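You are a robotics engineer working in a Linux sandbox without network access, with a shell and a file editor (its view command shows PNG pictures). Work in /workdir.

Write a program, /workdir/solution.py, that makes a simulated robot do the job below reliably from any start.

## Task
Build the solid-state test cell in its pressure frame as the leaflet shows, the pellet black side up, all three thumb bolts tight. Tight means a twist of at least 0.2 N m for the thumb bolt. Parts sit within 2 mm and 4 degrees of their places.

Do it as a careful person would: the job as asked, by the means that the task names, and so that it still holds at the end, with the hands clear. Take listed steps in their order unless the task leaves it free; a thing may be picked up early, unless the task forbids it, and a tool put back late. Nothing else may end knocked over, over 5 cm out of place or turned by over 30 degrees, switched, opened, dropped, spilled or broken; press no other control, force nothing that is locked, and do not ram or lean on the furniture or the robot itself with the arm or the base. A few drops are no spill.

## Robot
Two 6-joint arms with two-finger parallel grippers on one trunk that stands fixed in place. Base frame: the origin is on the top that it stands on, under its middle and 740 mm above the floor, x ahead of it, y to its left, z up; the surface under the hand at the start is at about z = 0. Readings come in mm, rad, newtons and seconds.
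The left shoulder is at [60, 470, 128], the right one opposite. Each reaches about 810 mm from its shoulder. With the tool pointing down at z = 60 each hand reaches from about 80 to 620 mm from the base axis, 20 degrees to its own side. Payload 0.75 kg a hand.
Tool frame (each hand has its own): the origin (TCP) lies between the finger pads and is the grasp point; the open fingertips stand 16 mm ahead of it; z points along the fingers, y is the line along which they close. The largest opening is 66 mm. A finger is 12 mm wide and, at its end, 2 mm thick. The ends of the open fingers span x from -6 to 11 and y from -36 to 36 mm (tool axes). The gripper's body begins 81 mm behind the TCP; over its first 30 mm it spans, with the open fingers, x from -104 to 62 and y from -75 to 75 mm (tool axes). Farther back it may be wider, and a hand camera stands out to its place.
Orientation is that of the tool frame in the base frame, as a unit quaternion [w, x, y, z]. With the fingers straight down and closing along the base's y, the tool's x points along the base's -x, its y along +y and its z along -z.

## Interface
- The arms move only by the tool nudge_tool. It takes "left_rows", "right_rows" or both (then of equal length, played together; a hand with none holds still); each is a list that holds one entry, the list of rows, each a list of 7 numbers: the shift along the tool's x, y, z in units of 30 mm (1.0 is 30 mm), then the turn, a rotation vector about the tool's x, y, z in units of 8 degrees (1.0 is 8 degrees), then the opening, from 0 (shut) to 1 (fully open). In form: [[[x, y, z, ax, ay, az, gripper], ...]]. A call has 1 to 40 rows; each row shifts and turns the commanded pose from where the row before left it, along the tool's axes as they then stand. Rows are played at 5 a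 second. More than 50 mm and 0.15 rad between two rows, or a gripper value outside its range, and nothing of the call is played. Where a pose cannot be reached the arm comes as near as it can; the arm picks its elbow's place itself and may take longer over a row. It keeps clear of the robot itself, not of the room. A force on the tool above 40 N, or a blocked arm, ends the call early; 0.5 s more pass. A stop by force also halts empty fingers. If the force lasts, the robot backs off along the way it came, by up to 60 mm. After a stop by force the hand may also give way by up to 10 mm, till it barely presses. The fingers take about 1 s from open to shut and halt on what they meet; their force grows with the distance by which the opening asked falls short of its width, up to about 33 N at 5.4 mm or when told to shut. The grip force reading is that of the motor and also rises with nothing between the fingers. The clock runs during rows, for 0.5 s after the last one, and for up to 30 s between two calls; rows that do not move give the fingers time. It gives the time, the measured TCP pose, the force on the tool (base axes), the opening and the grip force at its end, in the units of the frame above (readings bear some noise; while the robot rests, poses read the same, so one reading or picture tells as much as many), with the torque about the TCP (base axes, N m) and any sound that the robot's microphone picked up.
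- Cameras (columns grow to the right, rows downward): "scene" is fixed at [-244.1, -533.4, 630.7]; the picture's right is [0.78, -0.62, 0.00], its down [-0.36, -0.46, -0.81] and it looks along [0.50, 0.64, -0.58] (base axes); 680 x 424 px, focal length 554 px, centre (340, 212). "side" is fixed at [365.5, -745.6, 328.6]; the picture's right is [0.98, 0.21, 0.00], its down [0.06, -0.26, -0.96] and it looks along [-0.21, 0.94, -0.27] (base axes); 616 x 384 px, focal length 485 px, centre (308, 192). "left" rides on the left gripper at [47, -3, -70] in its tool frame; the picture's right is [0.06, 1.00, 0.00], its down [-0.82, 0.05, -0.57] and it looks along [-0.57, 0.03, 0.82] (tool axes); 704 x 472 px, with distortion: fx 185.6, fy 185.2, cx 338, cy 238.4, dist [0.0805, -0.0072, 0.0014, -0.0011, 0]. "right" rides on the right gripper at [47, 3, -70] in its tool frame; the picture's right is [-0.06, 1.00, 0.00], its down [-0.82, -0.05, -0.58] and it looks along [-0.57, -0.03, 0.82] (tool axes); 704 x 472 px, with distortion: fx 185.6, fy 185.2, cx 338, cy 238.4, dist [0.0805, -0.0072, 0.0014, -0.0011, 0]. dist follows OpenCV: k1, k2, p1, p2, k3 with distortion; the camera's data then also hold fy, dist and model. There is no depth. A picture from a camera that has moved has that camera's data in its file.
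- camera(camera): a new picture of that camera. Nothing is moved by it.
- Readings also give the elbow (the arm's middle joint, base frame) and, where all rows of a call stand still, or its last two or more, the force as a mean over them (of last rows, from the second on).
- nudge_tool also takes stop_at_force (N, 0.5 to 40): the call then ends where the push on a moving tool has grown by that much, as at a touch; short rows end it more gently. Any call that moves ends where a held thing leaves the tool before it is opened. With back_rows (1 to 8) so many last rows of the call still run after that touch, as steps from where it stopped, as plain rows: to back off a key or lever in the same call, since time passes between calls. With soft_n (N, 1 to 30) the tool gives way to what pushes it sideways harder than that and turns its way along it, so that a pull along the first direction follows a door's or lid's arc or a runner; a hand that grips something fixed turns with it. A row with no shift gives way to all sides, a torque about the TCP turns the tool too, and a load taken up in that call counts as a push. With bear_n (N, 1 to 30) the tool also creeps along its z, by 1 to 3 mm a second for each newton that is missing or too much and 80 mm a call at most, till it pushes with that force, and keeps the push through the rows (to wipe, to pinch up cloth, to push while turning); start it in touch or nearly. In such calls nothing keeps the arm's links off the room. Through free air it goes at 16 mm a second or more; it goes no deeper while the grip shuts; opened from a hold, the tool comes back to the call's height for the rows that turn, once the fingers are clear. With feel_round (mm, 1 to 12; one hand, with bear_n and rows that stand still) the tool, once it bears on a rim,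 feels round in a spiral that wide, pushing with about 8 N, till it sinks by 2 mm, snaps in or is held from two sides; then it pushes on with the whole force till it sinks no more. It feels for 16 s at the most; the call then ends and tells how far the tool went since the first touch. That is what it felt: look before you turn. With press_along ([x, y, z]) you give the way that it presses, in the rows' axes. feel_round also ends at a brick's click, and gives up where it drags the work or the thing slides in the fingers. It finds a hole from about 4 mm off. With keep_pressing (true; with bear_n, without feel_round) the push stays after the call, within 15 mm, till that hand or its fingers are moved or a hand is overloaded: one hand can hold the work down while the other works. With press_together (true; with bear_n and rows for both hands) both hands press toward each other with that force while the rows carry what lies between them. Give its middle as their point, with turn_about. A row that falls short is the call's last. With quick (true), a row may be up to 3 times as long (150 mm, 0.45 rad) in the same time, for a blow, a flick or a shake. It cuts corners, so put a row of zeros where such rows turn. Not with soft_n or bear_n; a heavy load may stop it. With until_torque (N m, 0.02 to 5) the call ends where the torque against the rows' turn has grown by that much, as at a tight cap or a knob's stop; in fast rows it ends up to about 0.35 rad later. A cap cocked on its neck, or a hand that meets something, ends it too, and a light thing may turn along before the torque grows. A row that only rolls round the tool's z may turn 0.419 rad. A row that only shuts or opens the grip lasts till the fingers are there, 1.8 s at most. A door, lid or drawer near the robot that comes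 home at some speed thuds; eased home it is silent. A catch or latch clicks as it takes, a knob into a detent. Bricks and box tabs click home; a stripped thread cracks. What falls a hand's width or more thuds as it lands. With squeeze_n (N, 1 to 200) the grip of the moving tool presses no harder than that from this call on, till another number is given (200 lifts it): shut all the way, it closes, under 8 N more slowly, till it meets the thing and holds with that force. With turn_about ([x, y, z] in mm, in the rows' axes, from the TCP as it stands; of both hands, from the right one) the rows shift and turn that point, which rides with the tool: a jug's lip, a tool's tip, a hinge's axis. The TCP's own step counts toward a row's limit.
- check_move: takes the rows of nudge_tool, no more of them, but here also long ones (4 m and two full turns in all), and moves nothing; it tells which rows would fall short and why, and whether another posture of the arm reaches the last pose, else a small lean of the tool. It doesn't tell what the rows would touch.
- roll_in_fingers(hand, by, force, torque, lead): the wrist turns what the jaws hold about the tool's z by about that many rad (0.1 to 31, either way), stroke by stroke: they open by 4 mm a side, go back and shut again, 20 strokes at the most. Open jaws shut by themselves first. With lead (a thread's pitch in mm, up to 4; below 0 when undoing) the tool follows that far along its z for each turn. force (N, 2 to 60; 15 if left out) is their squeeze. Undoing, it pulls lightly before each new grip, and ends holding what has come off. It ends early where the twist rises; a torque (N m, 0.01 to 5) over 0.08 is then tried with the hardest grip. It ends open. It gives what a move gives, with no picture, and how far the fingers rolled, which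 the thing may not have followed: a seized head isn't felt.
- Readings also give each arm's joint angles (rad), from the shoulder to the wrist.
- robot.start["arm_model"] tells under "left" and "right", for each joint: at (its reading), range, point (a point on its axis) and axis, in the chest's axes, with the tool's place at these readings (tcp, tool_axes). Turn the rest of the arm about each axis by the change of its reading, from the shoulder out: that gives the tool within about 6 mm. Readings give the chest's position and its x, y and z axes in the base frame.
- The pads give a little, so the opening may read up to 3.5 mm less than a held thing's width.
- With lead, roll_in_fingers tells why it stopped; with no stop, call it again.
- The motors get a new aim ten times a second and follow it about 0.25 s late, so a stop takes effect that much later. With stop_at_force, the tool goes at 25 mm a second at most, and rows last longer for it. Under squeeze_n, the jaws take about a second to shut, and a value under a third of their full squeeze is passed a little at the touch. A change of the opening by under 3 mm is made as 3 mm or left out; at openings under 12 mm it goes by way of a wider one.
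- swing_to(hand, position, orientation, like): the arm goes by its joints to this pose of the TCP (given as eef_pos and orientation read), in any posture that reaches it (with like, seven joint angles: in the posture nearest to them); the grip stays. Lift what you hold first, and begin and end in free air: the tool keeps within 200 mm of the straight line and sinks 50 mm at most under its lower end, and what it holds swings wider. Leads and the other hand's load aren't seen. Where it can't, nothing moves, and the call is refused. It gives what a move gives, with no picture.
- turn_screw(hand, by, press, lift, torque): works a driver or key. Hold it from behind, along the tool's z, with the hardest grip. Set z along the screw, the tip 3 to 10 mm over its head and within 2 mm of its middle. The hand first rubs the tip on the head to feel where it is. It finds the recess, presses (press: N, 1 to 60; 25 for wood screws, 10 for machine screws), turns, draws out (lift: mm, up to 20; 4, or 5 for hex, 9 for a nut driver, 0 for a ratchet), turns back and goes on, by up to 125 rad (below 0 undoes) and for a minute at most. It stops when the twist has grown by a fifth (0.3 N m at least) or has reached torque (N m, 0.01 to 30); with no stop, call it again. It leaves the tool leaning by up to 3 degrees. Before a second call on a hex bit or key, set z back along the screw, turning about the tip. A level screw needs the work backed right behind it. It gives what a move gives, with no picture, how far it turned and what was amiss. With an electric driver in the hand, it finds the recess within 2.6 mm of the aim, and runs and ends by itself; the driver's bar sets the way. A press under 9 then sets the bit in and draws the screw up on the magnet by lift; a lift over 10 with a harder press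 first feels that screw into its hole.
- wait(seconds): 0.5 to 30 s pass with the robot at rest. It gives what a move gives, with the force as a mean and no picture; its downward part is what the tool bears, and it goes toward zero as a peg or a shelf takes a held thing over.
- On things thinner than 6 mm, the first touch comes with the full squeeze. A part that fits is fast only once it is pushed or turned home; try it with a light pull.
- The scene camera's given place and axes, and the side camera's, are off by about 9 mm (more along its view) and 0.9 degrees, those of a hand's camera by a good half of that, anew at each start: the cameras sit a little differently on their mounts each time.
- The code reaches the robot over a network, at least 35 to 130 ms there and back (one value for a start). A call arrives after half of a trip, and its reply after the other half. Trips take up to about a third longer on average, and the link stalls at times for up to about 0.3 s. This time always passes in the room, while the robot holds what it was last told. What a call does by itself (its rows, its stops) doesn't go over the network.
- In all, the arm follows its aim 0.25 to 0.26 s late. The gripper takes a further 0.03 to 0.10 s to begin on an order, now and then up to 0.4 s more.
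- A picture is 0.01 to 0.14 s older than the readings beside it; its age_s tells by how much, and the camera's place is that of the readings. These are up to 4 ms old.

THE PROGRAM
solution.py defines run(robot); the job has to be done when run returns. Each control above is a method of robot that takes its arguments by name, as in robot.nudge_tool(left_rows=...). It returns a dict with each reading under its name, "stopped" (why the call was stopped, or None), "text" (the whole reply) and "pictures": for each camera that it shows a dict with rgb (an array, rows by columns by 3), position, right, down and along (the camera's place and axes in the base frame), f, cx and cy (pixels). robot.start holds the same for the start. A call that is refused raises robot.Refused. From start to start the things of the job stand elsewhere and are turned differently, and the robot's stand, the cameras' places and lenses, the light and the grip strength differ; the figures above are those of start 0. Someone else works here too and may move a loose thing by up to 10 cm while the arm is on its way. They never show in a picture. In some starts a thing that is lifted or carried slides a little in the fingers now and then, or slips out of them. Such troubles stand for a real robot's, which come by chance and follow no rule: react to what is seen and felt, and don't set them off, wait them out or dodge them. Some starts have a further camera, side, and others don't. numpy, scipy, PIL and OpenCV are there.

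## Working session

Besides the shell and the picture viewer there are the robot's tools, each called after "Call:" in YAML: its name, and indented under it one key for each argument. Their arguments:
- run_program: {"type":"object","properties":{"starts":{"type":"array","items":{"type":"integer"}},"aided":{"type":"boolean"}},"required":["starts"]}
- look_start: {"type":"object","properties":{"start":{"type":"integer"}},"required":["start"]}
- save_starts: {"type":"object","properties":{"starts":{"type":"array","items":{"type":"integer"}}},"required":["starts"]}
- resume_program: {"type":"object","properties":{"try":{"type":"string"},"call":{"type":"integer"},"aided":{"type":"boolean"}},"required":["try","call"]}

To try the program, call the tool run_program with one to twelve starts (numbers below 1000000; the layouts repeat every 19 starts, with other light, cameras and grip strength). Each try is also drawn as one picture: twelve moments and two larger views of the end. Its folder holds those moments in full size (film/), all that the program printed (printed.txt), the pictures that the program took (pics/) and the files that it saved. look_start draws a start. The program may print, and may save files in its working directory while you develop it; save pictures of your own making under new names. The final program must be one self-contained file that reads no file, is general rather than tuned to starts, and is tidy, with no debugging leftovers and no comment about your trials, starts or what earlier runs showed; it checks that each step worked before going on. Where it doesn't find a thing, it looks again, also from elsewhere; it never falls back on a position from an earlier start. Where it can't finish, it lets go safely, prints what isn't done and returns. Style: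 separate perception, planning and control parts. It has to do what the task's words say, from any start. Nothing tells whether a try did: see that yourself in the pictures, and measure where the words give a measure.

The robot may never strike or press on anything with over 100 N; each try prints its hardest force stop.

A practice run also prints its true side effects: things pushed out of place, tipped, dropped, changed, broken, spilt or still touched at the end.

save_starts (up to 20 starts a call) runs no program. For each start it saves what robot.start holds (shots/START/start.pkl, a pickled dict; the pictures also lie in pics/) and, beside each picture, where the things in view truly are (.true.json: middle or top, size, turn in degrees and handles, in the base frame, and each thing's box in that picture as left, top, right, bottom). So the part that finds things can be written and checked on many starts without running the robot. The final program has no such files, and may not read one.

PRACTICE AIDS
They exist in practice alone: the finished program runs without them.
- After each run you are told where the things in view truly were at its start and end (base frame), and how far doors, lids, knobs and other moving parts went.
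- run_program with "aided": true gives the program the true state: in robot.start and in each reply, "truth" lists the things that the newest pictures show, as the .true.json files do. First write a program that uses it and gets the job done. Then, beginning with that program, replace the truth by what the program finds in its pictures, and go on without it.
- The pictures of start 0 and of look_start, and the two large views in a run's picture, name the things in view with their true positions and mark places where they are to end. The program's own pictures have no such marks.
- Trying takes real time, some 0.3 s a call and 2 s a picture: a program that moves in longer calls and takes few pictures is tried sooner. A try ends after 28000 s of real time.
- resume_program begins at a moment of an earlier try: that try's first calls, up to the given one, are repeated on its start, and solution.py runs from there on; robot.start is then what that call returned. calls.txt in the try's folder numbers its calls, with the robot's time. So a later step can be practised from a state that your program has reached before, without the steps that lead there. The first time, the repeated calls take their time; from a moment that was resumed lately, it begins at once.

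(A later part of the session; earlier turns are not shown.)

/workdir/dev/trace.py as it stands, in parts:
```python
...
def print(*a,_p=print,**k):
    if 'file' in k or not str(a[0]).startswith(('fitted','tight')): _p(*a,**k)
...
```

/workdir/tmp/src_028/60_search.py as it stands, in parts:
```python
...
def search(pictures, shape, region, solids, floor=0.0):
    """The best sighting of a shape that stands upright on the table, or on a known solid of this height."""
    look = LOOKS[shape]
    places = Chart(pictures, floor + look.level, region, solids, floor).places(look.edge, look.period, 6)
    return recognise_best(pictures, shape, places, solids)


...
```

```bash
cd /workdir; python3 - <<'E'
import re,glob
for r in sorted(glob.glob('runs/02[3578]_start*')):
    L=open(r+'/notes.txt').read().split('\n')
    i=0
    for i,l in enumerate(L):
        if re.search('TAKE.*ring',l):
            seg=[]
            for m in L[i+1:]:
                if 'TAKE' in m or 'feed' in m: break
                seg.append(m)
            s='\n'.join(seg)
            nloose=len(re.findall(' loose #',s))
            st=re.search(r'STOP (.{0,70})',s); h=re.search(r'hold \[.*\] (.*)',s); fl=re.search(r'floor (.*)',s); rec=re.search('RECOVER (.{0,40})',s)
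            print(r[5:],l[10:36],'loose',nloose,'floor',fl and fl.group(1),'| hold',h and h.group(1),'|',st and st.group(1)[:18], '|', rec and rec.group(1))
E
```

```text
023_start38 lower seal ring left 0 [32 loose 3 floor None | hold 21.6 3.6 | None | None
023_start39 lower seal ring right 4 [2 loose 3 floor None | hold 21.4 2.8 | None | None
023_start39 lower seal ring right 0 [1 loose 3 floor None | hold None | None | the lower seal ring is not where it was
023_start39 lower seal ring right 0 [1 loose 3 floor None | hold 21.4 2.4 | stopped (right han | the right arm was stopped: stopped (righ
023_start40 lower seal ring left 0 [31 loose 3 floor None | hold 21.6 5.4 | None | None
023_start41 lower seal ring left 0 [35 loose 3 floor None | hold 21.4 3.3 | None | None
023_start41 upper seal ring left 0 [36 loose 3 floor None | hold 21.4 3.3 | None | None
023_start41 upper seal ring left 0 [36 loose 3 floor None | hold 21.6 2.9 | None | None
023_start41 upper seal ring left 0 [36 loose 3 floor None | hold 21.6 3.2 | None | None
023_start46 lower seal ring left -4 [3 loose 3 floor None | hold 21.4 4.4 | None | None
023_start46 upper seal ring left -4 [3 loose 3 floor None | hold None | stopped in row 4 ( | the left arm was stopped: stopped in row
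023_start46 upper seal ring left -4 [3 loose 3 floor None | hold None | stopped in row 3 ( | the left arm was stopped: stopped in row
023_start46 upper seal ring left -4 [3 loose 3 floor None | hold None | stopped in row 4 ( | the left arm was stopped: stopped in row
023_start46 upper seal ring left -4 [3 loose 3 floor None | hold 21.4 4.6 | stopped in row 18  | the left arm was stopped: stopped in row
023_start46 upper seal ring left -4 [1 loose 3 floor None | hold None | None | the upper seal ring is not where it was
023_start46 upper seal ring left -4 [1 loose 3 floor None | hold None | None | the upper seal ring is not where it was
023_start46 upper seal ring left -4 [1 loose 3 floor None | hold None | None | None
023_start49 lower seal ring right 4 [2 loose 3 floor None | hold 21.5 4.0 | None | None
023_start50 lower seal ring left -8 [2 loose 3 floor None | hold 21.8 3.9 | None | None
023_start50 upper seal ring left -8 [2 loose 3 floor None | hold 21.6 4.2 | None | None
023_start53 lower seal ring left 0 [27 loose 3 floor None | hold 21.6 4.0 | None | None
023_start53 upper seal ring left 0 [28 loose 3 floor None | hold 21.3 4.2 | None | None
023_start54 lower seal ring left 0 [41 loose 3 floor None | hold 21.6 3.1 | None | None
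023_start54 upper seal ring left 0 [40 loose 3 floor None | hold 21.6 2.7 | None | None
023_start54 upper seal ring left 0 [40 loose 3 floor None | hold 21.6 3.2 | None | None
023_start55 lower seal ring left 0 [26 loose 3 floor None | hold 21.7 3.6 | None | None
023_start55 lower seal ring right 8 [2 loose 3 floor None | hold None | None | the lower seal ring is not where it was
023_start55 lower seal ring right 8 [2 loose 3 floor None | hold None | stopped in row 6 ( | the right arm was stopped: stopped in ro
023_start55 lower seal ring right 8 [2 loose 3 floor None | hold None | None | the lower seal ring is not where it was
023_start55 lower seal ring right 8 [2 loose 3 floor None | hold None | None | the lower seal ring is not where it was
023_start55 lower seal ring right 8 [2 loose 3 floor None | hold None | None | the lower seal ring is not where it was
023_start55 lower seal ring right 8 [2 loose 3 floor None | hold None | None | None
025_start57 lower seal ring left 0 [32 loose 3 floor 2.03 8.3 | hold 20.8 0.0 | None | the lower seal ring has left the fingers
025_start57 lower seal ring left 12 [3 loose 3 floor 2.53 5.0 | hold 21.7 2.9 | stopped (left hand | the left arm was stopped: stopped (left 
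025_start57 lower seal ring left 0 [32 loose 3 floor -5.92 0.1 | hold 21.7 3.2 | stopped (left hand | the left arm was stopped: stopped (left 
025_start57 lower seal ring left 20 [2 loose 3 floor -5.7 1.1 | hold None | None | the lower seal ring is not where it was
025_start57 lower seal ring left 20 [2 loose 3 floor -6.44 0.0 | hold 19.5 1.2 | None | None
025_start57 lower seal ring left 8 [12 loose 3 floor 0.74 6.2 | hold 22.0 0.1 | None | the lower seal ring has left the fingers
025_start57 lower seal ring left -8 [1 loose 3 floor 0.77 7.0 | hold 22.0 0.2 | stopped (left hand | the left arm was stopped: stopped (left 
025_start57 lower seal ring left 12 [1 loose 3 floor 0.76 4.7 | hold 20.1 0.4 | None | None
025_start57 lower seal ring left 0 [24 loose 1 floor None | hold None | None | None
025_start58 lower seal ring right 4 [2 loose 3 floor 2.6 4.2 | hold 21.6 5.0 | None | None
025_start59 lower seal ring left 0 [31 loose 3 floor 3.18 5.2 | hold 21.6 4.1 | None | None
025_start59 upper seal ring left 0 [30 loose 3 floor 3.21 7.1 | hold 22.0 0.0 | None | None
025_start60 lower seal ring left 0 [35 loose 3 floor 3.27 4.6 | hold 21.8 0.0 | None | the lower seal ring has left the fingers
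025_start60 lower seal ring left 0 [36 loose 3 floor -6.21 0.0 | hold 21.6 4.1 | None | None
025_start60 lower seal ring right 0 [2 loose 3 floor -7.08 0.8 | hold 21.3 4.4 | None | None
025_start60 upper seal ring left 0 [36 loose 1 floor None | hold None | None | the upper seal ring is not where it was
025_start60 upper seal ring left -8 [3 loose 3 floor 3.53 6.1 | hold 21.3 3.6 | None | None
025_start62 lower seal ring left 0 [36 loose 3 floor 2.3 7.1 | hold 21.7 4.0 | None | None
025_start64 lower seal ring left 0 [31 loose 3 floor 2.15 7.6 | hold 21.6 3.9 | None | None
025_start64 upper seal ring left 0 [32 loose 3 floor 2.2 5.9 | hold 19.0 0.1 | None | None
025_start68 lower seal ring right 4 [2 loose 3 floor 2.13 6.7 | hold 21.6 2.9 | None | None
025_start68 upper seal ring left -4 [2 loose 3 floor 2.62 11.4 | hold 22.0 0.0 | None | None
025_start69 lower seal ring left -8 [2 loose 3 floor 2.26 8.3 | hold 22.0 0.1 | None | the lower seal ring has left the fingers
025_start69 lower seal ring left -8 [2 loose 1 floor None | hold None | None | the lower seal ring is not where it was
025_start69 lower seal ring left -8 [2 loose 3 floor 2.31 5.5 | hold 21.5 4.7 | stopped (left hand | the left arm was stopped: stopped (left 
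025_start69 lower seal ring left -8 [2 loose 3 floor -6.5 0.3 | hold 21.7 0.0 | None | the lower seal ring has left the fingers
025_start69 lower seal ring left -16 [ loose 3 floor -5.87 0.3 | hold 21.8 0.1 | stopped (left hand | the left arm was stopped: stopped (left 
025_start69 lower seal ring left -8 [2 loose 3 floor -5.71 2.0 | hold 21.7 3.5 | None | None
025_start69 lower seal ring left 25 [1 loose 3 floor 1.47 7.5 | hold 19.1 1.4 | None | None
025_start69 lower seal ring left -8 [1 loose 3 floor 0.56 8.3 | hold 22.0 0.1 | None | None
025_start69 lower seal ring left -8 [1 loose 3 floor 0.64 6.4 | hold None | stopped in row 3 ( | None
025_start70 lower seal ring left 0 [32 loose 3 floor 2.79 8.2 | hold 21.6 0.0 | None | the lower seal ring has left the fingers
025_start70 lower seal ring left -8 [3 loose 3 floor 3.28 6.0 | hold 21.6 4.2 | stopped (left hand | the left arm was stopped: stopped (left 
025_start70 lower seal ring left 0 [32 loose 3 floor -5.64 1.6 | hold 21.6 3.5 | stopped (left hand | the left arm was stopped: stopped (left 
025_start70 lower seal ring left -16 [ loose 3 floor 0.18 7.2 | hold 19.4 1.4 | None | None
025_start70 lower seal ring right 25 [ loose 1 floor None | hold None | None | the lower seal ring is not where it was
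025_start72 lower seal ring left 0 [27 loose 3 floor 2.26 8.7 | hold 21.6 3.4 | None | None
025_start72 upper seal ring left 0 [28 loose 3 floor 2.21 7.4 | hold 19.0 0.1 | None | None
025_start74 lower seal ring left -16 [ loose 3 floor 3.67 6.5 | hold 21.3 3.6 | None | None
025_start74 upper seal ring left -16 [ loose 3 floor 3.78 6.4 | hold 22.0 0.1 | None | None
025_start75 lower seal ring left 0 [42 loose 3 floor 0.85 6.6 | hold 22.0 0.1 | None | the lower seal ring has left the fingers
025_start75 lower seal ring left 0 [42 loose 3 floor -6.67 1.4 | hold 22.0 0.0 | None | the lower seal ring has left the fingers
025_start75 lower seal ring left 8 [43 loose 2 floor 1.08 7.0 | hold None | None | the lower seal ring is not where it was
025_start75 lower seal ring left 0 [42 loose 2 floor 0.99 6.0 | hold None | None | the lower seal ring is not where it was
025_start75 lower seal ring left 0 [42 loose 3 floor 0.7 5.6 | hold 21.4 4.0 | stopped (left hand | the left arm was stopped: stopped (left 
025_start75 lower seal ring left 0 [41 loose 3 floor -7.13 0.1 | hold 21.4 4.5 | stopped (left hand | the left arm was stopped: stopped (left 
025_start75 lower seal ring right 20 [ loose 3 floor -6.8 0.1 | hold 22.0 0.2 | None | the lower seal ring has left the fingers
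025_start75 lower seal ring right 0 [2 loose 3 floor -7.5 0.7 | hold 21.7 3.0 | stopped (right han | the right arm was stopped: stopped (righ
025_start75 lower seal ring left -16 [ loose 3 floor -6.42 0.3 | hold 19.4 0.7 | None | None
027_start76 lower seal ring left 0 [32 loose 3 floor 0.0 7.2 | hold 21.8 2.8 | None | None
027_start76 upper seal ring left 0 [32 loose 3 floor 0.11 6.8 | hold 20.7 30.3 | None | None
027_start77 lower seal ring right 8 [2 loose 3 floor 0.53 6.5 | hold 21.6 2.3 | None | None
027_start77 upper seal ring left -8 [2 loose 3 floor 0.05 6.9 | hold None | None | the upper seal ring has left the fingers
027_start77 upper seal ring left 8 [28 loose 3 floor 0.27 4.8 | hold 20.9 30.3 | None | None
027_start80 lower seal ring right 0 [2 loose 3 floor -0.46 7.8 | hold 21.4 1.7 | None | None
027_start80 upper seal ring left 8 [27 loose 3 floor 0.17 9.5 | hold None | None | the upper seal ring has left the fingers
027_start80 upper seal ring left 8 [27 loose 3 floor 0.21 6.5 | hold None | None | the upper seal ring has left the fingers
027_start80 upper seal ring left 8 [27 loose 3 floor -0.21 7.4 | hold 20.8 30.1 | None | None
027_start81 lower seal ring left 0 [36 loose 3 floor 0.81 8.0 | hold 21.6 0.8 | None | None
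027_start81 upper seal ring left 0 [36 loose 3 floor 0.62 5.7 | hold 22.0 0.6 | None | None
027_start83 lower seal ring left 0 [31 loose 2 floor 0.33 7.2 | hold None | stopped in row 5 ( | the left arm was stopped: stopped in row
027_start83 lower seal ring left 0 [31 loose 2 floor 0.36 9.1 | hold None | stopped in row 3 ( | the left arm was stopped: stopped in row
027_start83 lower seal ring left 0 [31 loose 3 floor 0.18 6.1 | hold 21.4 2.8 | None | None
027_start83 upper seal ring left 0 [32 loose 3 floor 0.51 9.8 | hold 20.7 29.8 | None | None
027_start85 lower seal ring right 4 [2 loose 3 floor -1.73 6.0 | hold 21.8 2.0 | None | None
027_start85 upper seal ring right 16 [ loose 3 floor -1.78 6.8 | hold None | None | the upper seal ring has left the fingers
027_start85 upper seal ring right 16 [ loose 3 floor -1.93 4.5 | hold 21.4 1.9 | None | None
027_start86 lower seal ring left 0 [34 loose 3 floor -0.06 9.0 | hold 21.8 1.8 | None | None
027_start86 upper seal ring left 0 [34 loose 3 floor 0.33 9.5 | hold 22.0 2.0 | None | None
027_start87 lower seal ring right 4 [2 loose 3 floor -0.22 6.0 | hold 21.6 1.8 | None | None
027_start88 lower seal ring left -8 [2 loose 3 floor 0.32 4.6 | hold 21.7 2.4 | None | None
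027_start88 upper seal ring left -8 [2 loose 3 floor 0.1 10.6 | hold 21.7 2.3 | None | None
027_start89 lower seal ring left 0 [32 loose 3 floor 0.98 8.6 | hold None | None | the lower seal ring has left the fingers
027_start89 lower seal ring left 0 [31 loose 2 floor 1.17 7.0 | hold None | stopped in row 4 ( | the left arm was stopped: stopped in row
027_start89 lower seal ring left 0 [32 loose 3 floor 1.54 5.5 | hold 21.8 2.2 | None | None
027_start89 upper seal ring left 0 [32 loose 3 floor 1.45 4.8 | hold 21.8 1.9 | None | None
027_start91 lower seal ring left 0 [27 loose 3 floor 0.18 9.1 | hold 21.7 0.1 | None | None
027_start93 lower seal ring left 16 [2 loose 3 floor 1.2 5.8 | hold 21.6 1.8 | None | None
028_start105 lower seal ring left 0 [34 loose 3 floor 0.18 8.5 | hold 21.6 3.1 | None | None
028_start105 upper seal ring left 0 [34 loose 3 floor -0.03 10.5 | hold 21.6 3.5 | None | None
028_start106 lower seal ring right 4 [2 loose 2 floor 0.07 6.0 | hold None | stopped in row 6 ( | the right arm was stopped: stopped in ro
028_start106 lower seal ring right 4 [2 loose 3 floor -0.07 4.5 | hold 21.7 2.3 | None | None
028_start106 upper seal ring left -4 [2 loose 2 floor 0.53 8.4 | hold None | stopped in row 4 ( | the left arm was stopped: stopped in row
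028_start106 upper seal ring left -4 [2 loose 3 floor 0.54 9.1 | hold 21.7 3.6 | None | None
028_start107 lower seal ring left -8 [2 loose 3 floor 0.39 7.8 | hold 21.6 3.1 | None | None
028_start107 upper seal ring left -8 [2 loose 3 floor 0.47 5.3 | hold 21.6 2.9 | None | None
028_start110 lower seal ring left 0 [27 loose 2 floor 0.15 6.5 | hold None | stopped in row 4 ( | the left arm was stopped: stopped in row
028_start110 lower seal ring left 0 [27 loose 3 floor -0.23 5.9 | hold 21.6 3.3 | None | None
028_start110 upper seal ring left 0 [28 loose 3 floor -0.22 9.4 | hold 21.6 2.1 | None | None
028_start112 lower seal ring left -16 [ loose 2 floor 2.19 6.2 | hold None | stopped in row 4 ( | the left arm was stopped: stopped in row
028_start112 lower seal ring left 16 [2 loose 3 floor 2.34 4.2 | hold 21.7 3.0 | None | None
028_start112 upper seal ring left -16 [ loose 2 floor 2.16 5.0 | hold None | stopped in row 6 ( | the left arm was stopped: stopped in row
028_start112 upper seal ring left 16 [2 loose 3 floor 1.89 6.3 | hold 21.5 2.3 | None | None
028_start78 lower seal ring left 0 [31 loose 2 floor 0.95 6.2 | hold None | stopped in row 5 ( | the left arm was stopped: stopped in row
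028_start78 lower seal ring left 0 [31 loose 3 floor 0.78 5.2 | hold 21.6 2.4 | None | None
028_start78 upper seal ring left 0 [30 loose 3 floor 1.41 8.4 | hold 21.8 2.9 | None | None
028_start79 lower seal ring left 0 [35 loose 3 floor 1.45 5.3 | hold 21.8 2.4 | None | None
028_start79 upper seal ring left 0 [36 loose 3 floor 1.66 6.0 | hold 21.8 2.4 | None | None
028_start82 lower seal ring left 0 [37 loose 3 floor 0.11 7.4 | hold 21.5 2.5 | None | None
028_start82 upper seal ring left 0 [37 loose 2 floor 0.32 6.1 | hold None | stopped in row 5 ( | the left arm was stopped: stopped in row
028_start82 upper seal ring left 0 [37 loose 2 floor 0.12 7.3 | hold None | stopped in row 3 ( | the left arm was stopped: stopped in row
028_start82 upper seal ring left 0 [37 loose 3 floor 0.38 5.6 | hold 21.8 3.2 | None | None
028_start84 lower seal ring left -4 [3 loose 2 floor -1.02 4.6 | hold None | stopped in row 4 ( | the left arm was stopped: stopped in row
028_start84 lower seal ring left -4 [3 loose 2 floor -1.17 5.7 | hold None | stopped in row 6 ( | the left arm was stopped: stopped in row
028_start84 lower seal ring left 4 [30 loose 2 floor -1.07 7.7 | hold None | stopped in row 5 ( | the left arm was stopped: stopped in row
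028_start84 lower seal ring left -4 [3 loose 2 floor -1.28 6.2 | hold None | stopped in row 4 ( | the left arm was stopped: stopped in row
028_start84 lower seal ring left -4 [3 loose 2 floor -0.99 6.0 | hold None | stopped in row 5 ( | the left arm was stopped: stopped in row
028_start84 lower seal ring left -4 [3 loose 3 floor -0.95 6.3 | hold 21.8 3.7 | None | None
028_start84 upper seal ring left -4 [3 loose 3 floor -1.43 4.9 | hold 21.4 2.9 | None | None
028_start90 lower seal ring left 0 [31 loose 3 floor 0.56 5.9 | hold 21.7 2.3 | None | None
028_start90 upper seal ring left 0 [30 loose 2 floor 0.68 7.7 | hold None | stopped in row 5 ( | the left arm was stopped: stopped in row
028_start90 upper seal ring left 0 [30 loose 3 floor 0.98 5.7 | hold 21.7 3.0 | None | None
028_start92 lower seal ring left 0 [41 loose 2 floor -0.01 5.8 | hold None | stopped in row 6 ( | the left arm was stopped: stopped in row
028_start92 lower seal ring left 0 [41 loose 3 floor -0.08 7.7 | hold 21.7 2.9 | None | None
028_start92 upper seal ring left 0 [40 loose 2 floor -0.34 5.0 | hold None | stopped in row 5 ( | the left arm was stopped: stopped in row
028_start92 upper seal ring left 0 [40 loose 3 floor -0.28 6.6 | hold 21.7 2.9 | None | None
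028_start94 lower seal ring left 0 [42 loose 3 floor -1.45 4.4 | hold 21.7 2.7 | None | None
028_start94 upper seal ring left 4 [42 loose 2 floor -1.25 5.0 | hold None | stopped in row 5 ( | the left arm was stopped: stopped in row
028_start94 upper seal ring left 4 [42 loose 2 floor -1.32 6.2 | hold None | stopped in row 5 ( | the left arm was stopped: stopped in row
028_start94 upper seal ring left 4 [42 loose 3 floor -1.67 6.5 | hold 21.7 2.4 | None | None
```

```bash
cd /workdir; for s in 82 110; do grep -A28 'TAKE brass' runs/028_start$s/notes.txt | cut -c1-200 | head -40; echo; done; cat tmp/b4.py tmp/b5.py; cat src/40_shapes.py
```

```text
 634 TAKE brass piston left 0 [170.88, 354.64, 0.0] 0
 640   loose #85 [0.03, -1.28, -1.3] 0.8 83 [-0.42, 0.36, 1.03]
 645   loose #86 [0.06, 0.07, 0.98] 0.88 82 
 649   loose #87 [-0.03, -0.03, 0.18] 0.9 53 
 651 STOP stopped in row 7 (left hand): the held thing left the tool; the commanded pose is now the measured one
 651 RECOVER the left arm was stopped: stopped in row 7 (left hand): the held thing left the tool; the commanded pose is now the measured one
 672   search 16 24 0.55 [161.04, 345.11, 0.0]
 672   fallen 0.0 0.92 [164.01, 347.87, 12.54] 51.63 -132.49
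 672 found brass piston [170.36, 354.81, 5.1] tilt 51.63 yaw -132.49 middle [164.01, 347.87, 12.54] near [172.38, 353.44, 52.28]
 672 RECOVER no arm can bring the brass piston to its place
 683 RECOVER no arm can bring the brass piston to its place
 684 RECOVER no arm can bring the brass piston to its place
 686 RECOVER no arm can bring the brass piston to its place
 688 RECOVER no arm can bring the brass piston to its place
 690 RECOVER no arm can bring the brass piston to its place
 692 RECOVER no arm can bring the brass piston to its place
 694 GIVE UP no arm can bring the brass piston to its place
 699 END

 601 TAKE brass piston left -4 [164.73, 350.95, 0.0] 0
 606   loose #87 [1.05, -2.43, -2.29] 0.75 82 [-0.16, 0.3, 1.01]
 611   loose #88 [-0.51, 0.21, 1.52] 0.77 82 
 613   loose #89 [-0.17, 0.45, 0.17] 0.86 51 
 615 STOP stopped in row 7 (left hand): the held thing left the tool; the commanded pose is now the measured one
 615 RECOVER the left arm was stopped: stopped in row 7 (left hand): the held thing left the tool; the commanded pose is now the measured one
 634   search 16 24 0.54 [153.56, 340.83, 0.0]
 634   search 16 24 0.04 [276.44, 329.06, 14.0]
 634   fallen 0.0 0.93 [156.73, 343.24, 12.54] 51.63 -137.95
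 634   fallen 14.0 0.06 [283.92, 333.4, 30.0] 90.0 81.11
 634 found brass piston [163.72, 349.55, 5.1] tilt 51.63 yaw -137.95 middle [156.73, 343.24, 12.54] near [164.98, 349.45, 51.31]
 634 RECOVER no arm can bring the brass piston to its place
 647 RECOVER no arm can bring the brass piston to its place
 649 RECOVER no arm can bring the brass piston to its place
 650 RECOVER no arm can bring the brass piston to its place
 652 RECOVER no arm can bring the brass piston to its place
 653 RECOVER no arm can bring the brass piston to its place
 655 RECOVER no arm can bring the brass piston to its place
 657 GIVE UP no arm can bring the brass piston to its place
 662 END

__name__='x'; exec(open('/workdir/dev/lost.py').read())
for i in (5,14,17):
    c=CASES[i]; j,th,P,near=case(c); ok=j.scout.locate(P,th,around(near,150.)); w=j.world; k=th.kind
    place=w.base@Pose(at_height(BOLT_PLACES[0] if k.shape.height>50 else CENTRE,k.seat))
    for flip in (0,):
        t=time.time(); p=plan_next(j.arms,w,[th],place)
        print(i,k.name,flip,th.pose.p,p and (p.grip.arm.side,p.grip.kind.tips,round(p.grip.lean/DEG),p.place.p,round(p.place.tilt/DEG)),'%.1fs'%(time.time()-t),flush=True)
        th.pose=th.pose@Pose(UP*k.shape.height,rot_y(np.pi))
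__name__='x'; exec(open('/workdir/dev/lost.py').read())
for i in (14,17):
    c=CASES[i]; j,th,P,near=case(c); ok=j.scout.locate(P,th,around(near,150.)); w=j.world; k=th.kind
    print(th.pose.p,th.pose.apply(UP*k.shape.height),[(p.p,round(p.yaw/DEG)) for p in w.fixtures.values()])
    cloud=surroundings(w,th,th.pose.p); a=j.arms[1]; floor=lowest(k.shape,th.pose)
    for kind in [k]+OTHER_HOLDS[k.shape]:
        out=[]
        for lean in ACROSS:
            for yaw in th.pose.yaw+np.array([0,np.pi]):
                tool=gripping(kind,th.pose,yaw,lean)
                if tool.apply(HAND_CORNERS)[:,2].min()<5 or not a.planner.reaches(tool,.012): continue
                out.append('%d:%.0f/%.0f'%(lean/DEG,finger_clearance(tool,spread(kind),cloud[np.abs(cloud[:,2]-floor)>.6]),arm_clearance(a.kinematics,tool,cloud)))
        print(kind.tips,out)


# =====================================================================
# Perception: shapes of the parts (mm; each stands on its origin)
# =====================================================================

def circle(radius, z, centre=(0.0, 0.0), spacing=2.0):
    count = max(16, int(2 * np.pi * radius / spacing))
    angles = np.arange(count) * 2 * np.pi / count
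    out = np.c_[np.cos(angles), np.sin(angles), np.zeros(count)]
    return at_height(centre, z) + radius * out, np.cross(UP, out)


def segment(a, b, spacing=2.0):
    a, b = np.array(a, float), np.array(b, float)
    count = max(1, int(np.linalg.norm(b - a) / spacing))
    return a + (b - a) * ((np.arange(count) + 0.5) / count)[:, None], np.tile(unit(b - a), (count, 1))


def joined(curves):
    return np.vstack([c[0] for c in curves]), np.vstack([c[1] for c in curves])


def sight_lines(points, eye, low, high):
    """Ends of the stretch of each line of sight that runs between two heights, and whether there is one."""
    rise = eye[2] - points[:, 2]
    rise = np.where(np.abs(rise) < 1e-6, 1e-6, rise)
    shares = np.sort(np.clip((np.array([[low], [high]]) - points[:, 2]) / rise, 0, 1), axis=0)
    first, last = (points[:, :2] + (eye - points)[:, :2] * share[:, None] for share in shares)
    return first, last, shares[1] > shares[0] + 1e-9


class Turned:
    """A round part made of tubes (inner radius, outer radius, bottom, top), with rims (radius, z) that show."""

    def __init__(self, tubes, rims, flanks=()):
        self.tubes, self.rims, self.flanks = tubes, rims, list(flanks)
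        self.radius = max(tube[1] for tube in tubes)
        self.height = max(tube[3] for tube in tubes)
        self.edges = joined([circle(radius, z, spacing=min(2.0, radius / 5)) for radius, z in rims])

    def under(self, other, z):
        """This part together with another one on the same axis, whose underside is z higher."""
        return Turned(self.tubes + [(inner, outer, low + z, high + z) for inner, outer, low, high in other.tubes],
                      self.rims + [(radius, level + z) for radius, level in other.rims],
                      self.flanks + [(radius, low + z, high + z) for radius, low, high in other.flanks])

    def outline(self, eye):
        curves = [self.edges]
        for radius, low, high in self.flanks:
            if np.hypot(eye[0], eye[1]) > radius + 3:
                half = np.arccos(radius / np.hypot(eye[0], eye[1]))
                for side in (half, -half):
                    foot = radius * heading(np.arctan2(eye[1], eye[0]) + side)
                    curves.append(segment(at_height(foot, low), at_height(foot, high), 2.5))
        points, tangents = joined(curves)
        seen = ~self.hides(points, eye, 0.7)
        return points[seen], tangents[seen]

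    def distance(self, flat):
        return np.linalg.norm(flat, axis=1) - self.radius

    def hides(self, points, eye, slack):
        hidden = np.zeros(len(points), bool)
        for inner, outer, low, high in self.tubes:
            first, last, passes = sight_lines(points, eye, low + 0.1 * slack, high - 0.1 * slack)
            way = last - first
            share = np.clip(-(first * way).sum(axis=1) / ((way * way).sum(axis=1) + 1e-9), 0, 1)
            nearest = np.linalg.norm(first + way * share[:, None], axis=1)
            farthest = np.maximum(np.linalg.norm(first, axis=1), np.linalg.norm(last, axis=1))
            hidden |= passes & (nearest < outer - slack) & ((farthest > inner + slack) | (inner == 0))
        return hidden

    @cached_property
    def surface(self):
        return np.vstack([circle(outer, z, spacing=5.0)[0] for _, outer, low, high in self.tubes
                          for z in np.linspace(low, high, int((high - low) / 8) + 2)])

    @cached_property
    def core(self):
        """Points inside the material."""
        return np.vstack([circle((inner + outer) / 2, z)[0] for inner, outer, low, high in self.tubes
                          for z in np.linspace(low, high, 5)[1:-1]])

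    @cached_property
    def rests(self):
        """The poses, other than upright, in which it stays on a level top, with its middle over the origin."""
        inner, outer, low, high = np.transpose(self.tubes)
        centre = np.array([0.0, np.average((low + high) / 2, weights=(outer ** 2 - inner ** 2) * (high - low))])
        hull = ConvexHull(np.c_[np.r_[outer, outer, -outer, -outer], np.r_[low, high, low, high]])
        rests = [Pose(-offset * UP, rot_y(np.arctan2(abs(out), -up)))
                 for (out, up, offset), (a, b) in zip(hull.equations, hull.points[hull.simplices])
                 if (out > 0.1 or (up > 0.99 and len(self.tubes) > 1)) and 0 < (centre - a) @ (b - a) < (b - a) @ (b - a)]
        return sorted((rest.shifted(-at_height(rest.R[:, 2] * self.height / 2, 0.0)) for rest in rests), key=lambda rest: rest.tilt)


class Slab:
    """A convex plate with rounded corners, known by the outline of its top and by marks on it."""

    rests = ()

    def __init__(self, corners, rounding, height, marks=(), knob=None):
        self.corners, self.rounding, self.height, self.knob = np.array(corners, float), rounding, height, knob
        self.radius = np.linalg.norm(self.corners, axis=1).max() + rounding
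        ways = unit(np.roll(self.corners, -1, axis=0) - self.corners)
        self.outward = ways[:, ::-1] * [1, -1]
        curves = list(marks)
        for i, corner in enumerate(self.corners):
            out, before = self.outward[i], self.outward[i - 1]
            following = self.corners[(i + 1) % len(ways)]
            curves.append(segment(at_height(corner + rounding * out, height),
                                  at_height(following + rounding * out, height), 3.0))
            points, tangents = circle(rounding, height, corner, 3.0)
            arc = unit(points[:, :2] - corner) @ unit(out + before) > out @ unit(out + before)
            curves.append((points[arc], tangents[arc]))
        self.edges = joined(curves)

    def outline(self, eye):
        if self.knob is None:
            return self.edges
        points, tangents = joined([self.edges, self.knob.outline(eye)])
        seen = ~self.knob.hides(points, eye, 0.7)
        return points[seen], tangents[seen]

    def distance(self, flat):
        """Plan-view distance of points from the plate's edge; negative inside."""
        from_corners = flat[:, None] - self.corners
        inside = (from_corners * self.outward).sum(axis=2).max(axis=1)
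        ways = np.roll(self.corners, -1, axis=0) - self.corners
        share = np.clip((from_corners * ways).sum(axis=2) / (ways * ways).sum(axis=1), 0, 1)
        outside = np.linalg.norm(from_corners - share[:, :, None] * ways, axis=2).min(axis=1)
        return np.where(inside < 0, inside, outside) - self.rounding

    def hides(self, points, eye, slack):
        first, last, passes = sight_lines(points, eye, 0.0, self.height)
        hidden = passes & (np.minimum(self.distance(first), self.distance(last)) < -slack)
        return hidden if self.knob is None else hidden | self.knob.hides(points, eye, slack)

    @cached_property
    def surface(self):
        steps = np.arange(-self.radius, self.radius, 9.0)
        grid = np.stack(np.meshgrid(steps, steps, [self.height]), axis=-1).reshape(-1, 3)
        parts = [self.edges[0][::2], self.edges[0][::2] * [1, 1, 0], grid[self.distance(grid[:, :2]) < 0]]
        return np.vstack(parts + ([] if self.knob is None else [self.knob.surface]))


class Easel:
    """A panel that leans back, toward +x, from a foot that runs along y, with a prop behind it."""

    def __init__(self, width, length, lean):
        self.half, self.foot = np.array([0.0, width / 2, 0.0]), np.array([0.0, 0.0, 4.0])
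        self.slope, self.radius = length * np.array([np.sin(lean), 0.0, np.cos(lean)]), np.hypot(width / 2, length / 2)
        self.height = self.slope[2]
        corners = self.foot + np.array([-self.half, self.half, self.slope + self.half, self.slope - self.half])
        self.edges = joined([segment(a, b, 5.0) for a, b in zip(corners, np.roll(corners, -1, axis=0))])

    def outline(self, eye):
        return self.edges

    def distance(self, flat):
        return np.max([-flat[:, 0], flat[:, 0] - self.slope[0], np.abs(flat[:, 1]) - self.half[1]], axis=0)

    def hides(self, points, eye, slack):
        normal = np.cross(self.half, self.slope)
        share = ((self.foot - points) @ normal) / ((eye - points) @ normal + 1e-9)
        crossing = points + (eye - points) * share[:, None]
        return (share > 0.02) & (share < 1) & (self.distance(crossing) < 0)

    @cached_property
    def surface(self):
        ups = [self.foot + share * self.slope for share in np.linspace(0, 1, 24)]
        rows = [segment(up - 1.04 * self.half, up + 1.04 * self.half, 12.0)[0] for up in ups]
        props = [segment(up + side * self.half, at_height(up + side * self.half, 0.0), 15.0)[0]
                 for up in ups[1::2] for side in (0.9, -0.9)]
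        return np.vstack(rows + props)


def rectangle(length, width, rounding):
    x, y = length / 2 - rounding, width / 2 - rounding
    return [(x, -y), (x, y), (-x, y), (-x, -y)]


BOLT_PLACES = [45.0 * heading(angle * DEG) for angle in (90, 210, 330)]
BASE_TOP = 21.0
PLATE_TOP = 13.6

BASE = Slab(rectangle(124.0, 124.0, 8.0), 8.0, BASE_TOP)
RECESS = Turned([(0, 20.6, 0, BASE_TOP)], [(20.6, BASE_TOP)])
SOCKET = Turned([(0, 7.8, 0, BASE_TOP)], [(7.8, BASE_TOP)])
RACK = Slab(rectangle(152.0, 80.0, 3.0), 3.0, 27.0)
TRAY = Slab(rectangle(190.0, 50.0, 3.0), 3.0, 14.0)
LEAFLET = Easel(420.0, 300.0, 30.0 * DEG)
ARM_FOOT = Turned([(0, 105, 0, 12), (0, 70, 12, 120)], [(105, 12)])
MAST_FOOT = Turned([(0, 46, 0, 45)], [(46, 30)])
PLATE = Slab([place[:2] for place in BOLT_PLACES], 14.0, PLATE_TOP, [circle(5.2, PLATE_TOP, place) for place in BOLT_PLACES],
             Turned([(0, 9, PLATE_TOP, 28)], [(9, 28)], [(9, PLATE_TOP, 28)]))
CUP = Turned([(0, 20, 0, 10), (16.5, 20, 10, 14)], [(20, 14), (16.5, 13.4), (20, 1)], [(20, 1, 14)])
STEEL_PISTON = Turned([(0, 16, 0, 12), (0, 6.45, 12, 38)], [(15.9, 12), (6.45, 38), (15.9, 0.7)], [(6.45, 14, 38)])
RING = Turned([(6.8, 11, 0, 4)], [(11.1, 3.2), (6.76, 3.3)])
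BODY = Turned([(6.7, 20, 0, 6), (6.7, 15, 6, 35.5), (11.76, 15, 35.5, 38)],
              [(15.05, 37.8), (11.76, 37.9), (6.64, 35.5), (20.15, 5.7), (20.1, 0.7)], [(15, 6, 38)])
JACKET = Turned([(15.5, 20, 0, 24)], [(19.9, 23.8), (16, 24), (19.9, 0.5)], [(20, 0, 24)])
PELLET = Turned([(0, 6.5, 0, 6)], [(6.53, 6.2), (6.58, 2.3)])
BRASS_PISTON = Turned([(0, 6.5, 0, 12), (0, 16, 12, 24)], [(16.15, 23.3), (16.1, 12.1), (6.4, 0.3)],
                      [(16.1, 12, 23), (6.5, 1, 12)])
CAP = Turned([(0, 20, 0, 14)], [(20.1, 13.7), (20, 0.7)], [(20, 1, 14)])
SLEEVE = Turned([(3.3, 7, 0, 91)], [(7, 91), (3.3, 91), (7, 0.5)], [(7, 1, 91)])
BOLT = Turned([(0, 3, 0, 109), (0, 13, 109, 119)], [(13, 119), (13, 109)], [(2.9, 8, 100)])


class Fingertips:
    """The edges of both fingertips that the hand's own camera sees, in tool axes."""

    radius = 60.0
    EDGES = np.array([[[15.5, 18.16, -22.0], [7.97, 1.32, 16.05]],
                      [[7.22, 0.19, 15.76], [-1.81, 0.07, 15.57]],
                      [[-1.74, 0.02, 15.98], [-15.53, 3.83, -22.0]]])

    def __init__(self, opening):
        self.opening = opening

    def outline(self, eye):
        curves = [segment(*((edge + [0, self.opening / 2, 0]) * [1, side, 1]), 1.0)
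                  for edge in self.EDGES for side in (1, -1)]
        return joined([(points[1:-1], tangents[1:-1]) for points, tangents in curves])
```

```bash
cd /workdir; python3 - <<'E'
import re,glob
for r in sorted(glob.glob('runs/02[3578]_start*')):
    L=open(r+'/notes.txt').read().split('\n')
    for i,l in enumerate(L):
        if re.search('STOP.*left the tool',l):
            k=max(j for j in range(i) if 'TAKE' in L[j])
            if 'ring' in L[k]: continue
            seg='\n'.join(L[k:i]); 
            print(r[5:],L[k][:70],'| dt',int(l[:4])-int(L[k][:4]),'hold' if ' hold ' in seg else '-', 'feed' if 'feed' in seg else '-',l[10:35])
E
grep -h -A6 'TAKE brass' runs/02[578]_start*/notes.txt | grep ' hold '
```

```text
023_start39  673 TAKE pellet left 8 [294.92, 161.94, 22.0] to [186.2, -66.64, 65.0 | dt 27 hold - stopped in row 23 (left h
023_start41  233 TAKE steel piston left 0 [212.92, 311.98, 0.0] to [227.84, 4.33,  | dt 21 hold - stopped in row 13 (left h
023_start41  936 TAKE brass piston left 0 [529.87, 303.1, 0.0] to [227.3, 4.31, 71 | dt 19 - - stopped in row 6 (left ha
023_start50 1050 TAKE thumb bolt right 20 [350.98, -141.37, 3.5] to [184.56, 73.25 | dt 1478 hold feed stopped in row 13 (left h
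023_start50 1050 TAKE thumb bolt right 20 [350.98, -141.37, 3.5] to [184.56, 73.25 | dt 1531 hold feed stopped (left hand): the 
025_start58  504 TAKE pellet left 8 [294.05, 163.21, 22.0] to [186.7, -65.04, 65.0 | dt 38 hold - stopped in row 28 (left h
025_start62  450 TAKE pellet left 0 [372.37, 216.9, 22.0] to [277.99, -30.31, 65.0 | dt 37 - - stopped in row 4 (left ha
025_start62  506 TAKE pellet left 0 [373.47, 216.16, 22.0] to [277.99, -30.31, 65. | dt 25 - - stopped in row 4 (left ha
025_start62  551 TAKE pellet left 0 [373.64, 217.38, 22.0] to [277.99, -30.31, 65. | dt 31 hold - stopped in row 22 (left h
025_start64  826 TAKE pressure plate right 0 [248.18, -307.71, 0.0] to [286.18, 15 | dt 19 hold - stopped in row 8 (right h
025_start64  864 TAKE pressure plate right 0 [250.97, -312.04, 0.0] to [286.18, 15 | dt 17 hold - stopped in row 5 (right h
025_start68  421 TAKE steel jacket left 65 [-63.89, 171.28, 0.0] to [130.0, 275.0, | dt 24 - - stopped in row 6 (left ha
025_start72  989 TAKE thumb bolt right 20 [282.07, -244.1, 3.5] to [278.91, 56.55, | dt 18 - - stopped in row 6 (right h
025_start75  235 TAKE steel piston left 0 [195.54, 225.95, 0.0] to [297.63, -35.66 | dt 20 hold - stopped in row 10 (left h
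027_start80  497 TAKE pellet left 8 [279.16, 128.65, 22.0] 0 | dt 25 hold - stopped in row 7 (left ha
027_start80 1207 TAKE thumb bolt right 0 [277.59, -238.35, 3.5] 0 | dt 17 - - stopped in row 6 (right h
027_start86  556 TAKE brass piston left 4 [495.08, 215.01, 0.0] 0 | dt 17 - - stopped in row 6 (left ha
028_start110  601 TAKE brass piston left -4 [164.73, 350.95, 0.0] 0 | dt 14 - - stopped in row 7 (left ha
028_start79  235 TAKE steel piston left 0 [212.71, 312.77, 0.0] 0 | dt 19 hold - stopped in row 13 (left h
028_start79  878 TAKE pressure plate right -8 [83.11, -270.84, 0.0] 0 | dt 15 - - stopped in row 6 (right h
028_start82  634 TAKE brass piston left 0 [170.88, 354.64, 0.0] 0 | dt 17 - - stopped in row 7 (left ha
 584   hold [3.39, -0.05, 29.37] 31.2 18.4
1054   hold [2.43, 0.1, 30.37] 31.2 17.8
 599   hold [2.09, 0.17, 31.08] 30.7 19.0
 645   hold [7.3, 0.14, 29.26] 30.8 19.2
 616   hold [1.28, 0.13, 30.51] 31.2 17.4
 666   hold [5.78, -0.06, 30.55] 31.2 17.8
 645   hold [3.01, 0.06, 30.8] 31.2 17.4
 678   hold [3.48, 0.26, 28.54] 31.0 18.5
 762   hold [5.57, 0.24, 30.37] 31.1 18.2
 545   hold [2.92, 0.13, 30.17] 31.0 17.9
 650   hold [3.05, 0.05, 30.54] 30.8 19.8
 918   hold [-3.39, 0.12, 30.56] 31.0 17.6
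 608   hold [0.56, 0.19, 30.38] 31.2 19.6
 669   hold [3.25, 0.14, 29.57] 31.0 18.2
 620   hold [3.68, 0.29, 28.53] 31.1 18.6
 691   hold [6.59, 0.12, 29.79] 30.8 19.0
 641   hold [0.46, 0.19, 30.63] 31.3 16.5
 725   hold [3.79, -0.04, 28.73] 31.2 17.2
 642   hold [3.14, 0.01, 30.67] 31.1 18.3
 636   hold [2.49, 0.13, 30.22] 31.0 21.5
 753   hold [0.49, -0.01, 27.65] 31.2 18.2
 610   hold [2.95, 0.11, 29.25] 31.0 18.1
 646   hold [1.9, 0.16, 29.71] 30.8 16.6
 629   hold [2.63, -0.04, 30.37] 30.8 18.8
```

```bash
cd /workdir; cat dev/plancheck.py; cat src/10_geometry.py src/20_kinematics.py
```

```text
exec(open('/workdir/dev/load.py').read()); exec(open('/workdir/dev/truth.py').read()); import time
NAMES={'white insulator cup':Kinds.cup,'steel piston':Kinds.steel_piston,'cell body':Kinds.body,'steel jacket':Kinds.jacket,'brass piston':Kinds.brass_piston,'black insulator cap':Kinds.cap,'pressure plate':Kinds.plate}
def seeded(s):
    class R: start=pickle.load(open(f'/workdir/shots/{s}/start.pkl','rb'))
    j=Job(R); w=j.world; T=truth(s); T2=truth((s+19)%38)
    for n in T2:
        if len(T.get(n,[]))<len(T2[n]): T[n]=T2[n]
    t=T['pressure frame base'][0]; w.move_base(Pose(t['centre'],rot_z(t['yaw']*DEG)))
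    for n,k in NAMES.items():
        t=T[n][0]; Rz=rot_z(t['yaw']*DEG); w.things.append(Thing(k,Pose(at_height(t['centre']+(Rz@[0,-11.25,0] if k is Kinds.plate else np.zeros(3)),0),Rz)))
    ry=rot_z(T['spacer sleeve'][0]['yaw']*DEG); ty=rot_z(T['cell pellet'][0]['yaw']*DEG)
    w.fixtures[RACK]=Pose(at_height(np.mean([t['centre'] for t in T['spacer sleeve']],0)+ry@[0,25,0],0),ry); w.fixtures[TRAY]=Pose(at_height(T['cell pellet'][0]['centre']+ty@[21.5,0,0],0),ty)
    for h,c in CONTENTS.items(): w.things+=[Thing(k,w.fixtures[h]@Pose(p),h) for k,p in c]
    try: l=pickle.load(open('/workdir/tmp/leaflets.pkl','rb'))[s%19]; w.fixtures[LEAFLET]=Pose(*l)
    except Exception: pass
    return j
if __name__=='__main__':
  for s in map(int,sys.argv[1:]):
    j=seeded(s); w=j.world; j.put_far_places_first(); out=[]; t0=time.time()
    class F:
        def take(self,g):
            self.g=g; a=g.arm; t=gripping(g.kind,g.thing.pose,g.yaw,g.lean).shifted(UP*lift_off(g.kind))
            if a.planner.route(a.planner.parking,t,OPEN) is None: out.append('NOWAY')
        def set_down(self,arm,place,*a): self.g.thing.pose=place; out.append('F%s%d>'%(arm.side[0],round(self.g.lean/DEG)))
        def insert(self,t,spot): g=t.grip; g.thing.fitted=Pose(at_height(spot,g.kind.seat)); w.move_base(w.base); out.append('%s:%s%d'%(g.kind.name.split()[-1][:4],g.arm.side[0],round(g.lean/DEG)))
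        def rake(self,r): self.take(r.grip); r.part.pose=r.part.pose.shifted(-r.pull*heading(r.yaw)); out.append('RAKE%s(%d,%d,%d,yaw%d)'%(r.grip.arm.side[0],r.grip.kind.tips,round(r.slant/DEG),r.pull,r.yaw/DEG))
    j.fitter=F()
    for k,p in j.to_fit:
        try: j.fit(k,p) or j.fit(k,p) or j.fit(k,p)
        except Trouble as e:
            out.append(k.name.upper()+':NONE'); th=[t for t in w.things if t.kind is k and t.fitted is None][0]; th.fitted=Pose(at_height(p,k.seat)); w.move_base(w.base)
    for b in w.fitted(BOLT):
        st=plan_strokes(j.arms,w,b); out.append('T%s%d/%d'%(st.arm.side[0],round(st.lean/DEG),round((st.first-st.last)/DEG)) if st else 'T:NONE')
    print(s,'L' if LEAFLET in w.fixtures else '-',' '.join(out),'%.0fs'%(time.time()-t0),flush=True)
from contextlib import contextmanager
from dataclasses import dataclass, replace
from functools import cached_property, lru_cache
from itertools import chain, islice, product, takewhile

import cv2
import numpy as np
from scipy.optimize import least_squares
from scipy.spatial import ConvexHull, KDTree
from scipy.spatial.transform import Rotation

DEG = np.pi / 180
UP = np.array([0.0, 0.0, 1.0])


# =====================================================================
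# Geometry
# =====================================================================

def rotation(vector):
    return cv2.Rodrigues(np.asarray(vector, float))[0]


def rotation_vector(matrix):
    return Rotation.from_matrix(matrix).as_rotvec()


def rot_z(angle):
    c, s = np.cos(angle), np.sin(angle)
    return np.array([[c, -s, 0.0], [s, c, 0.0], [0.0, 0.0, 1.0]])


def rot_y(angle):
    c, s = np.cos(angle), np.sin(angle)
    return np.array([[c, 0.0, s], [0.0, 1.0, 0.0], [-s, 0.0, c]])


def wrap(angle, period=2 * np.pi):
    return (angle + period / 2) % period - period / 2


def heading(angle):
    return np.array([np.cos(angle), np.sin(angle), 0.0])


def unit(vectors):
    return vectors / (np.linalg.norm(vectors, axis=-1, keepdims=True) + 1e-12)


def turn_between(a, b):
    """The shortest turn that takes one direction to another."""
    axis = np.cross(a, b)
    return rotation(unit(axis) * np.arctan2(np.linalg.norm(axis), a @ b))


def at_height(point, z):
    return np.array([point[0], point[1], z], float)


def apart(a, b):
    """Distance in plan view."""
    return float(np.hypot(a[0] - b[0], a[1] - b[1]))


def tool_axes(yaw, lean=0.0):
    """The tool pointing down, its camera side facing away from yaw, its tips leaning toward yaw."""
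    return rot_z(yaw) @ rot_y(np.pi - lean)


class Pose:
    """A rigid placement: position p and axes R (as columns)."""

    def __init__(self, p, R=None):
        self.p = np.array(p, float)
        self.R = np.eye(3) if R is None else R

    def __matmul__(self, other):
        return Pose(self.p + self.R @ other.p, self.R @ other.R)

    def inverse(self):
        return Pose(-self.R.T @ self.p, self.R.T)

    def apply(self, points):
        return np.asarray(points, float) @ self.R.T + self.p

    def local(self, points):
        return (np.asarray(points, float) - self.p) @ self.R

    def shifted(self, shift):
        return Pose(self.p + shift, self.R)

    def varied(self, change):
        """Shifted by change[:3] and turned in place by change[3:], both in the outer axes."""
        return Pose(self.p + change[:3], rotation(change[3:]) @ self.R)

    def change_to(self, other):
        return np.r_[other.p - self.p, rotation_vector(other.R @ self.R.T)]

    @property
    def yaw(self):
        return float(np.arctan2(-self.R[0, 1], self.R[1, 1]))

    @property
    def tilt(self):
        return float(np.arccos(np.clip(self.R[2, 2], -1.0, 1.0)))

    @property
    def fallen(self):
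        return self.tilt > 20 * DEG


def settled(pose, z=None):
    """The same pose standing upright, at another height if one is given."""
    return Pose(at_height(pose.p, pose.p[2] if z is None else z), rot_z(pose.yaw))


# =====================================================================
# Arm model
# =====================================================================

JOINTS = [0, 1, 3, 4, 5, 6]                 # the moving entries of the seven joint readings
TICK = 2 * np.pi / 4096                     # one encoder step
TURN_INWARD, TURN_OUTWARD = 76.0 * DEG, 64.0 * DEG   # beyond these the arm meets its own base


class Kinematics:
    """Closed-form model of one arm. Angles turn about z, y, y, z, y, z from the shoulder out."""

    def __init__(self, model, chest):
        at, axes, points = (np.array(model[key])[JOINTS] for key in ("at", "axis", "point"))
        self.signs, frame, frames = np.ones(6), np.eye(3), []
        for i, turn in enumerate((rot_z, rot_y, rot_y, rot_z, rot_y, rot_z)):
            self.signs[i] = np.sign(axes[i] @ frame[:, 2 if turn is rot_z else 1])
            frame = frame @ turn(self.signs[i] * at[i])
            frames.append(frame)
        self.shoulder = points[1] + chest
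        self.upper = frames[1].T @ (points[2] - points[1]) * [1, 0, 1]
        self.fore = np.linalg.norm(points[4] - points[2])
        self.hand = np.linalg.norm(np.array(model["tcp"]) - points[4])
        limits = np.sort(np.array(model["range"])[JOINTS] * self.signs[:, None], axis=1)
        limits[0] = (-TURN_INWARD, TURN_OUTWARD) if self.shoulder[1] > 0 else (-TURN_OUTWARD, TURN_INWARD)
        self.low, self.high = limits.T
        self.kink = np.arctan2(self.upper[0], self.upper[2])
        self.low[2] = self.kink + 0.14          # short of the stretched elbow

    def chain(self, a):
        """Elbow, wrist centre, the six joint axes and the tool's pose."""
        plane = rot_z(a[0])
        fore = plane @ rot_y(a[1] + a[2])
        rolled = fore @ rot_z(a[3])
        tool = rolled @ rot_y(a[4]) @ rot_z(a[5])
        elbow = self.shoulder + plane @ rot_y(a[1]) @ self.upper
        wrist = elbow + self.fore * fore[:, 2]
        axes = np.array([UP, plane[:, 1], plane[:, 1], fore[:, 2], rolled[:, 1], tool[:, 2]])
        return elbow, wrist, axes, Pose(wrist + self.hand * tool[:, 2], tool)

    def forward(self, a):
        return self.chain(a)[3]

    def jacobian(self, a, point):
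        """Shift of a point carried by the tool, and the tool's turn, for each joint."""
        elbow, wrist, axes, _ = self.chain(a)
        pivots = np.array([self.shoulder, self.shoulder, elbow, wrist, wrist, wrist])
        return np.vstack([np.cross(axes, point - pivots).T, axes.T])

    def weight_torque(self, a):
        """Torque of the arm's own weight about each joint, in N m."""
        elbow, wrist, axes, tool = self.chain(a)
        masses = ((1, 0.8, 0.3 * self.shoulder + 0.7 * elbow), (2, 0.75, 0.4 * elbow + 0.6 * wrist),
                  (5, 0.75, tool.apply([-8.0, 0.0, -115.0])))
        pivots = np.array([self.shoulder, self.shoulder, elbow, wrist, wrist, wrist])
        torque = np.zeros(6)
        for link, mass, centre in masses:
            arm = centre - pivots[:link + 1]
            torque[:link + 1] += 9.81e-3 * mass * (axes[:link + 1, 1] * arm[:, 0] - axes[:link + 1, 0] * arm[:, 1])
        return torque

    def inverse(self, pose):
        """Joint angles with the elbow up; with the elbow stretched where the arm is too short."""
        x, y, z = pose.p - self.hand * pose.R[:, 2] - self.shoulder
        reach, upper = np.sqrt(x * x + y * y + z * z), np.hypot(self.upper[0], self.upper[2])
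        bend = np.arccos(np.clip((reach ** 2 - upper ** 2 - self.fore ** 2) / (2 * upper * self.fore), -1.0, 1.0))
        rise = np.arctan2(self.fore * np.sin(bend), upper + self.fore * np.cos(bend))
        a0, a1, a2 = np.arctan2(y, x), np.arctan2(np.hypot(x, y), z) - rise - self.kink, bend + self.kink
        M = rot_y(a1 + a2).T @ rot_z(a0).T @ pose.R
        return np.array([a0, a1, a2, np.arctan2(M[1, 2], M[0, 2]), np.arccos(np.clip(M[2, 2], -1, 1)),
                         np.arctan2(M[2, 1], -M[2, 0])])

    def allows(self, a, margin=0.0):
        """Within the joint ranges and clear of the straight wrist."""
        slack = margin + np.array([0.0, 0.03, 0.03, 0.05, 0.05, 0.05])
        return a[4] > 0.3 and bool(np.all(a >= self.low + slack) and np.all(a <= self.high - slack))
```

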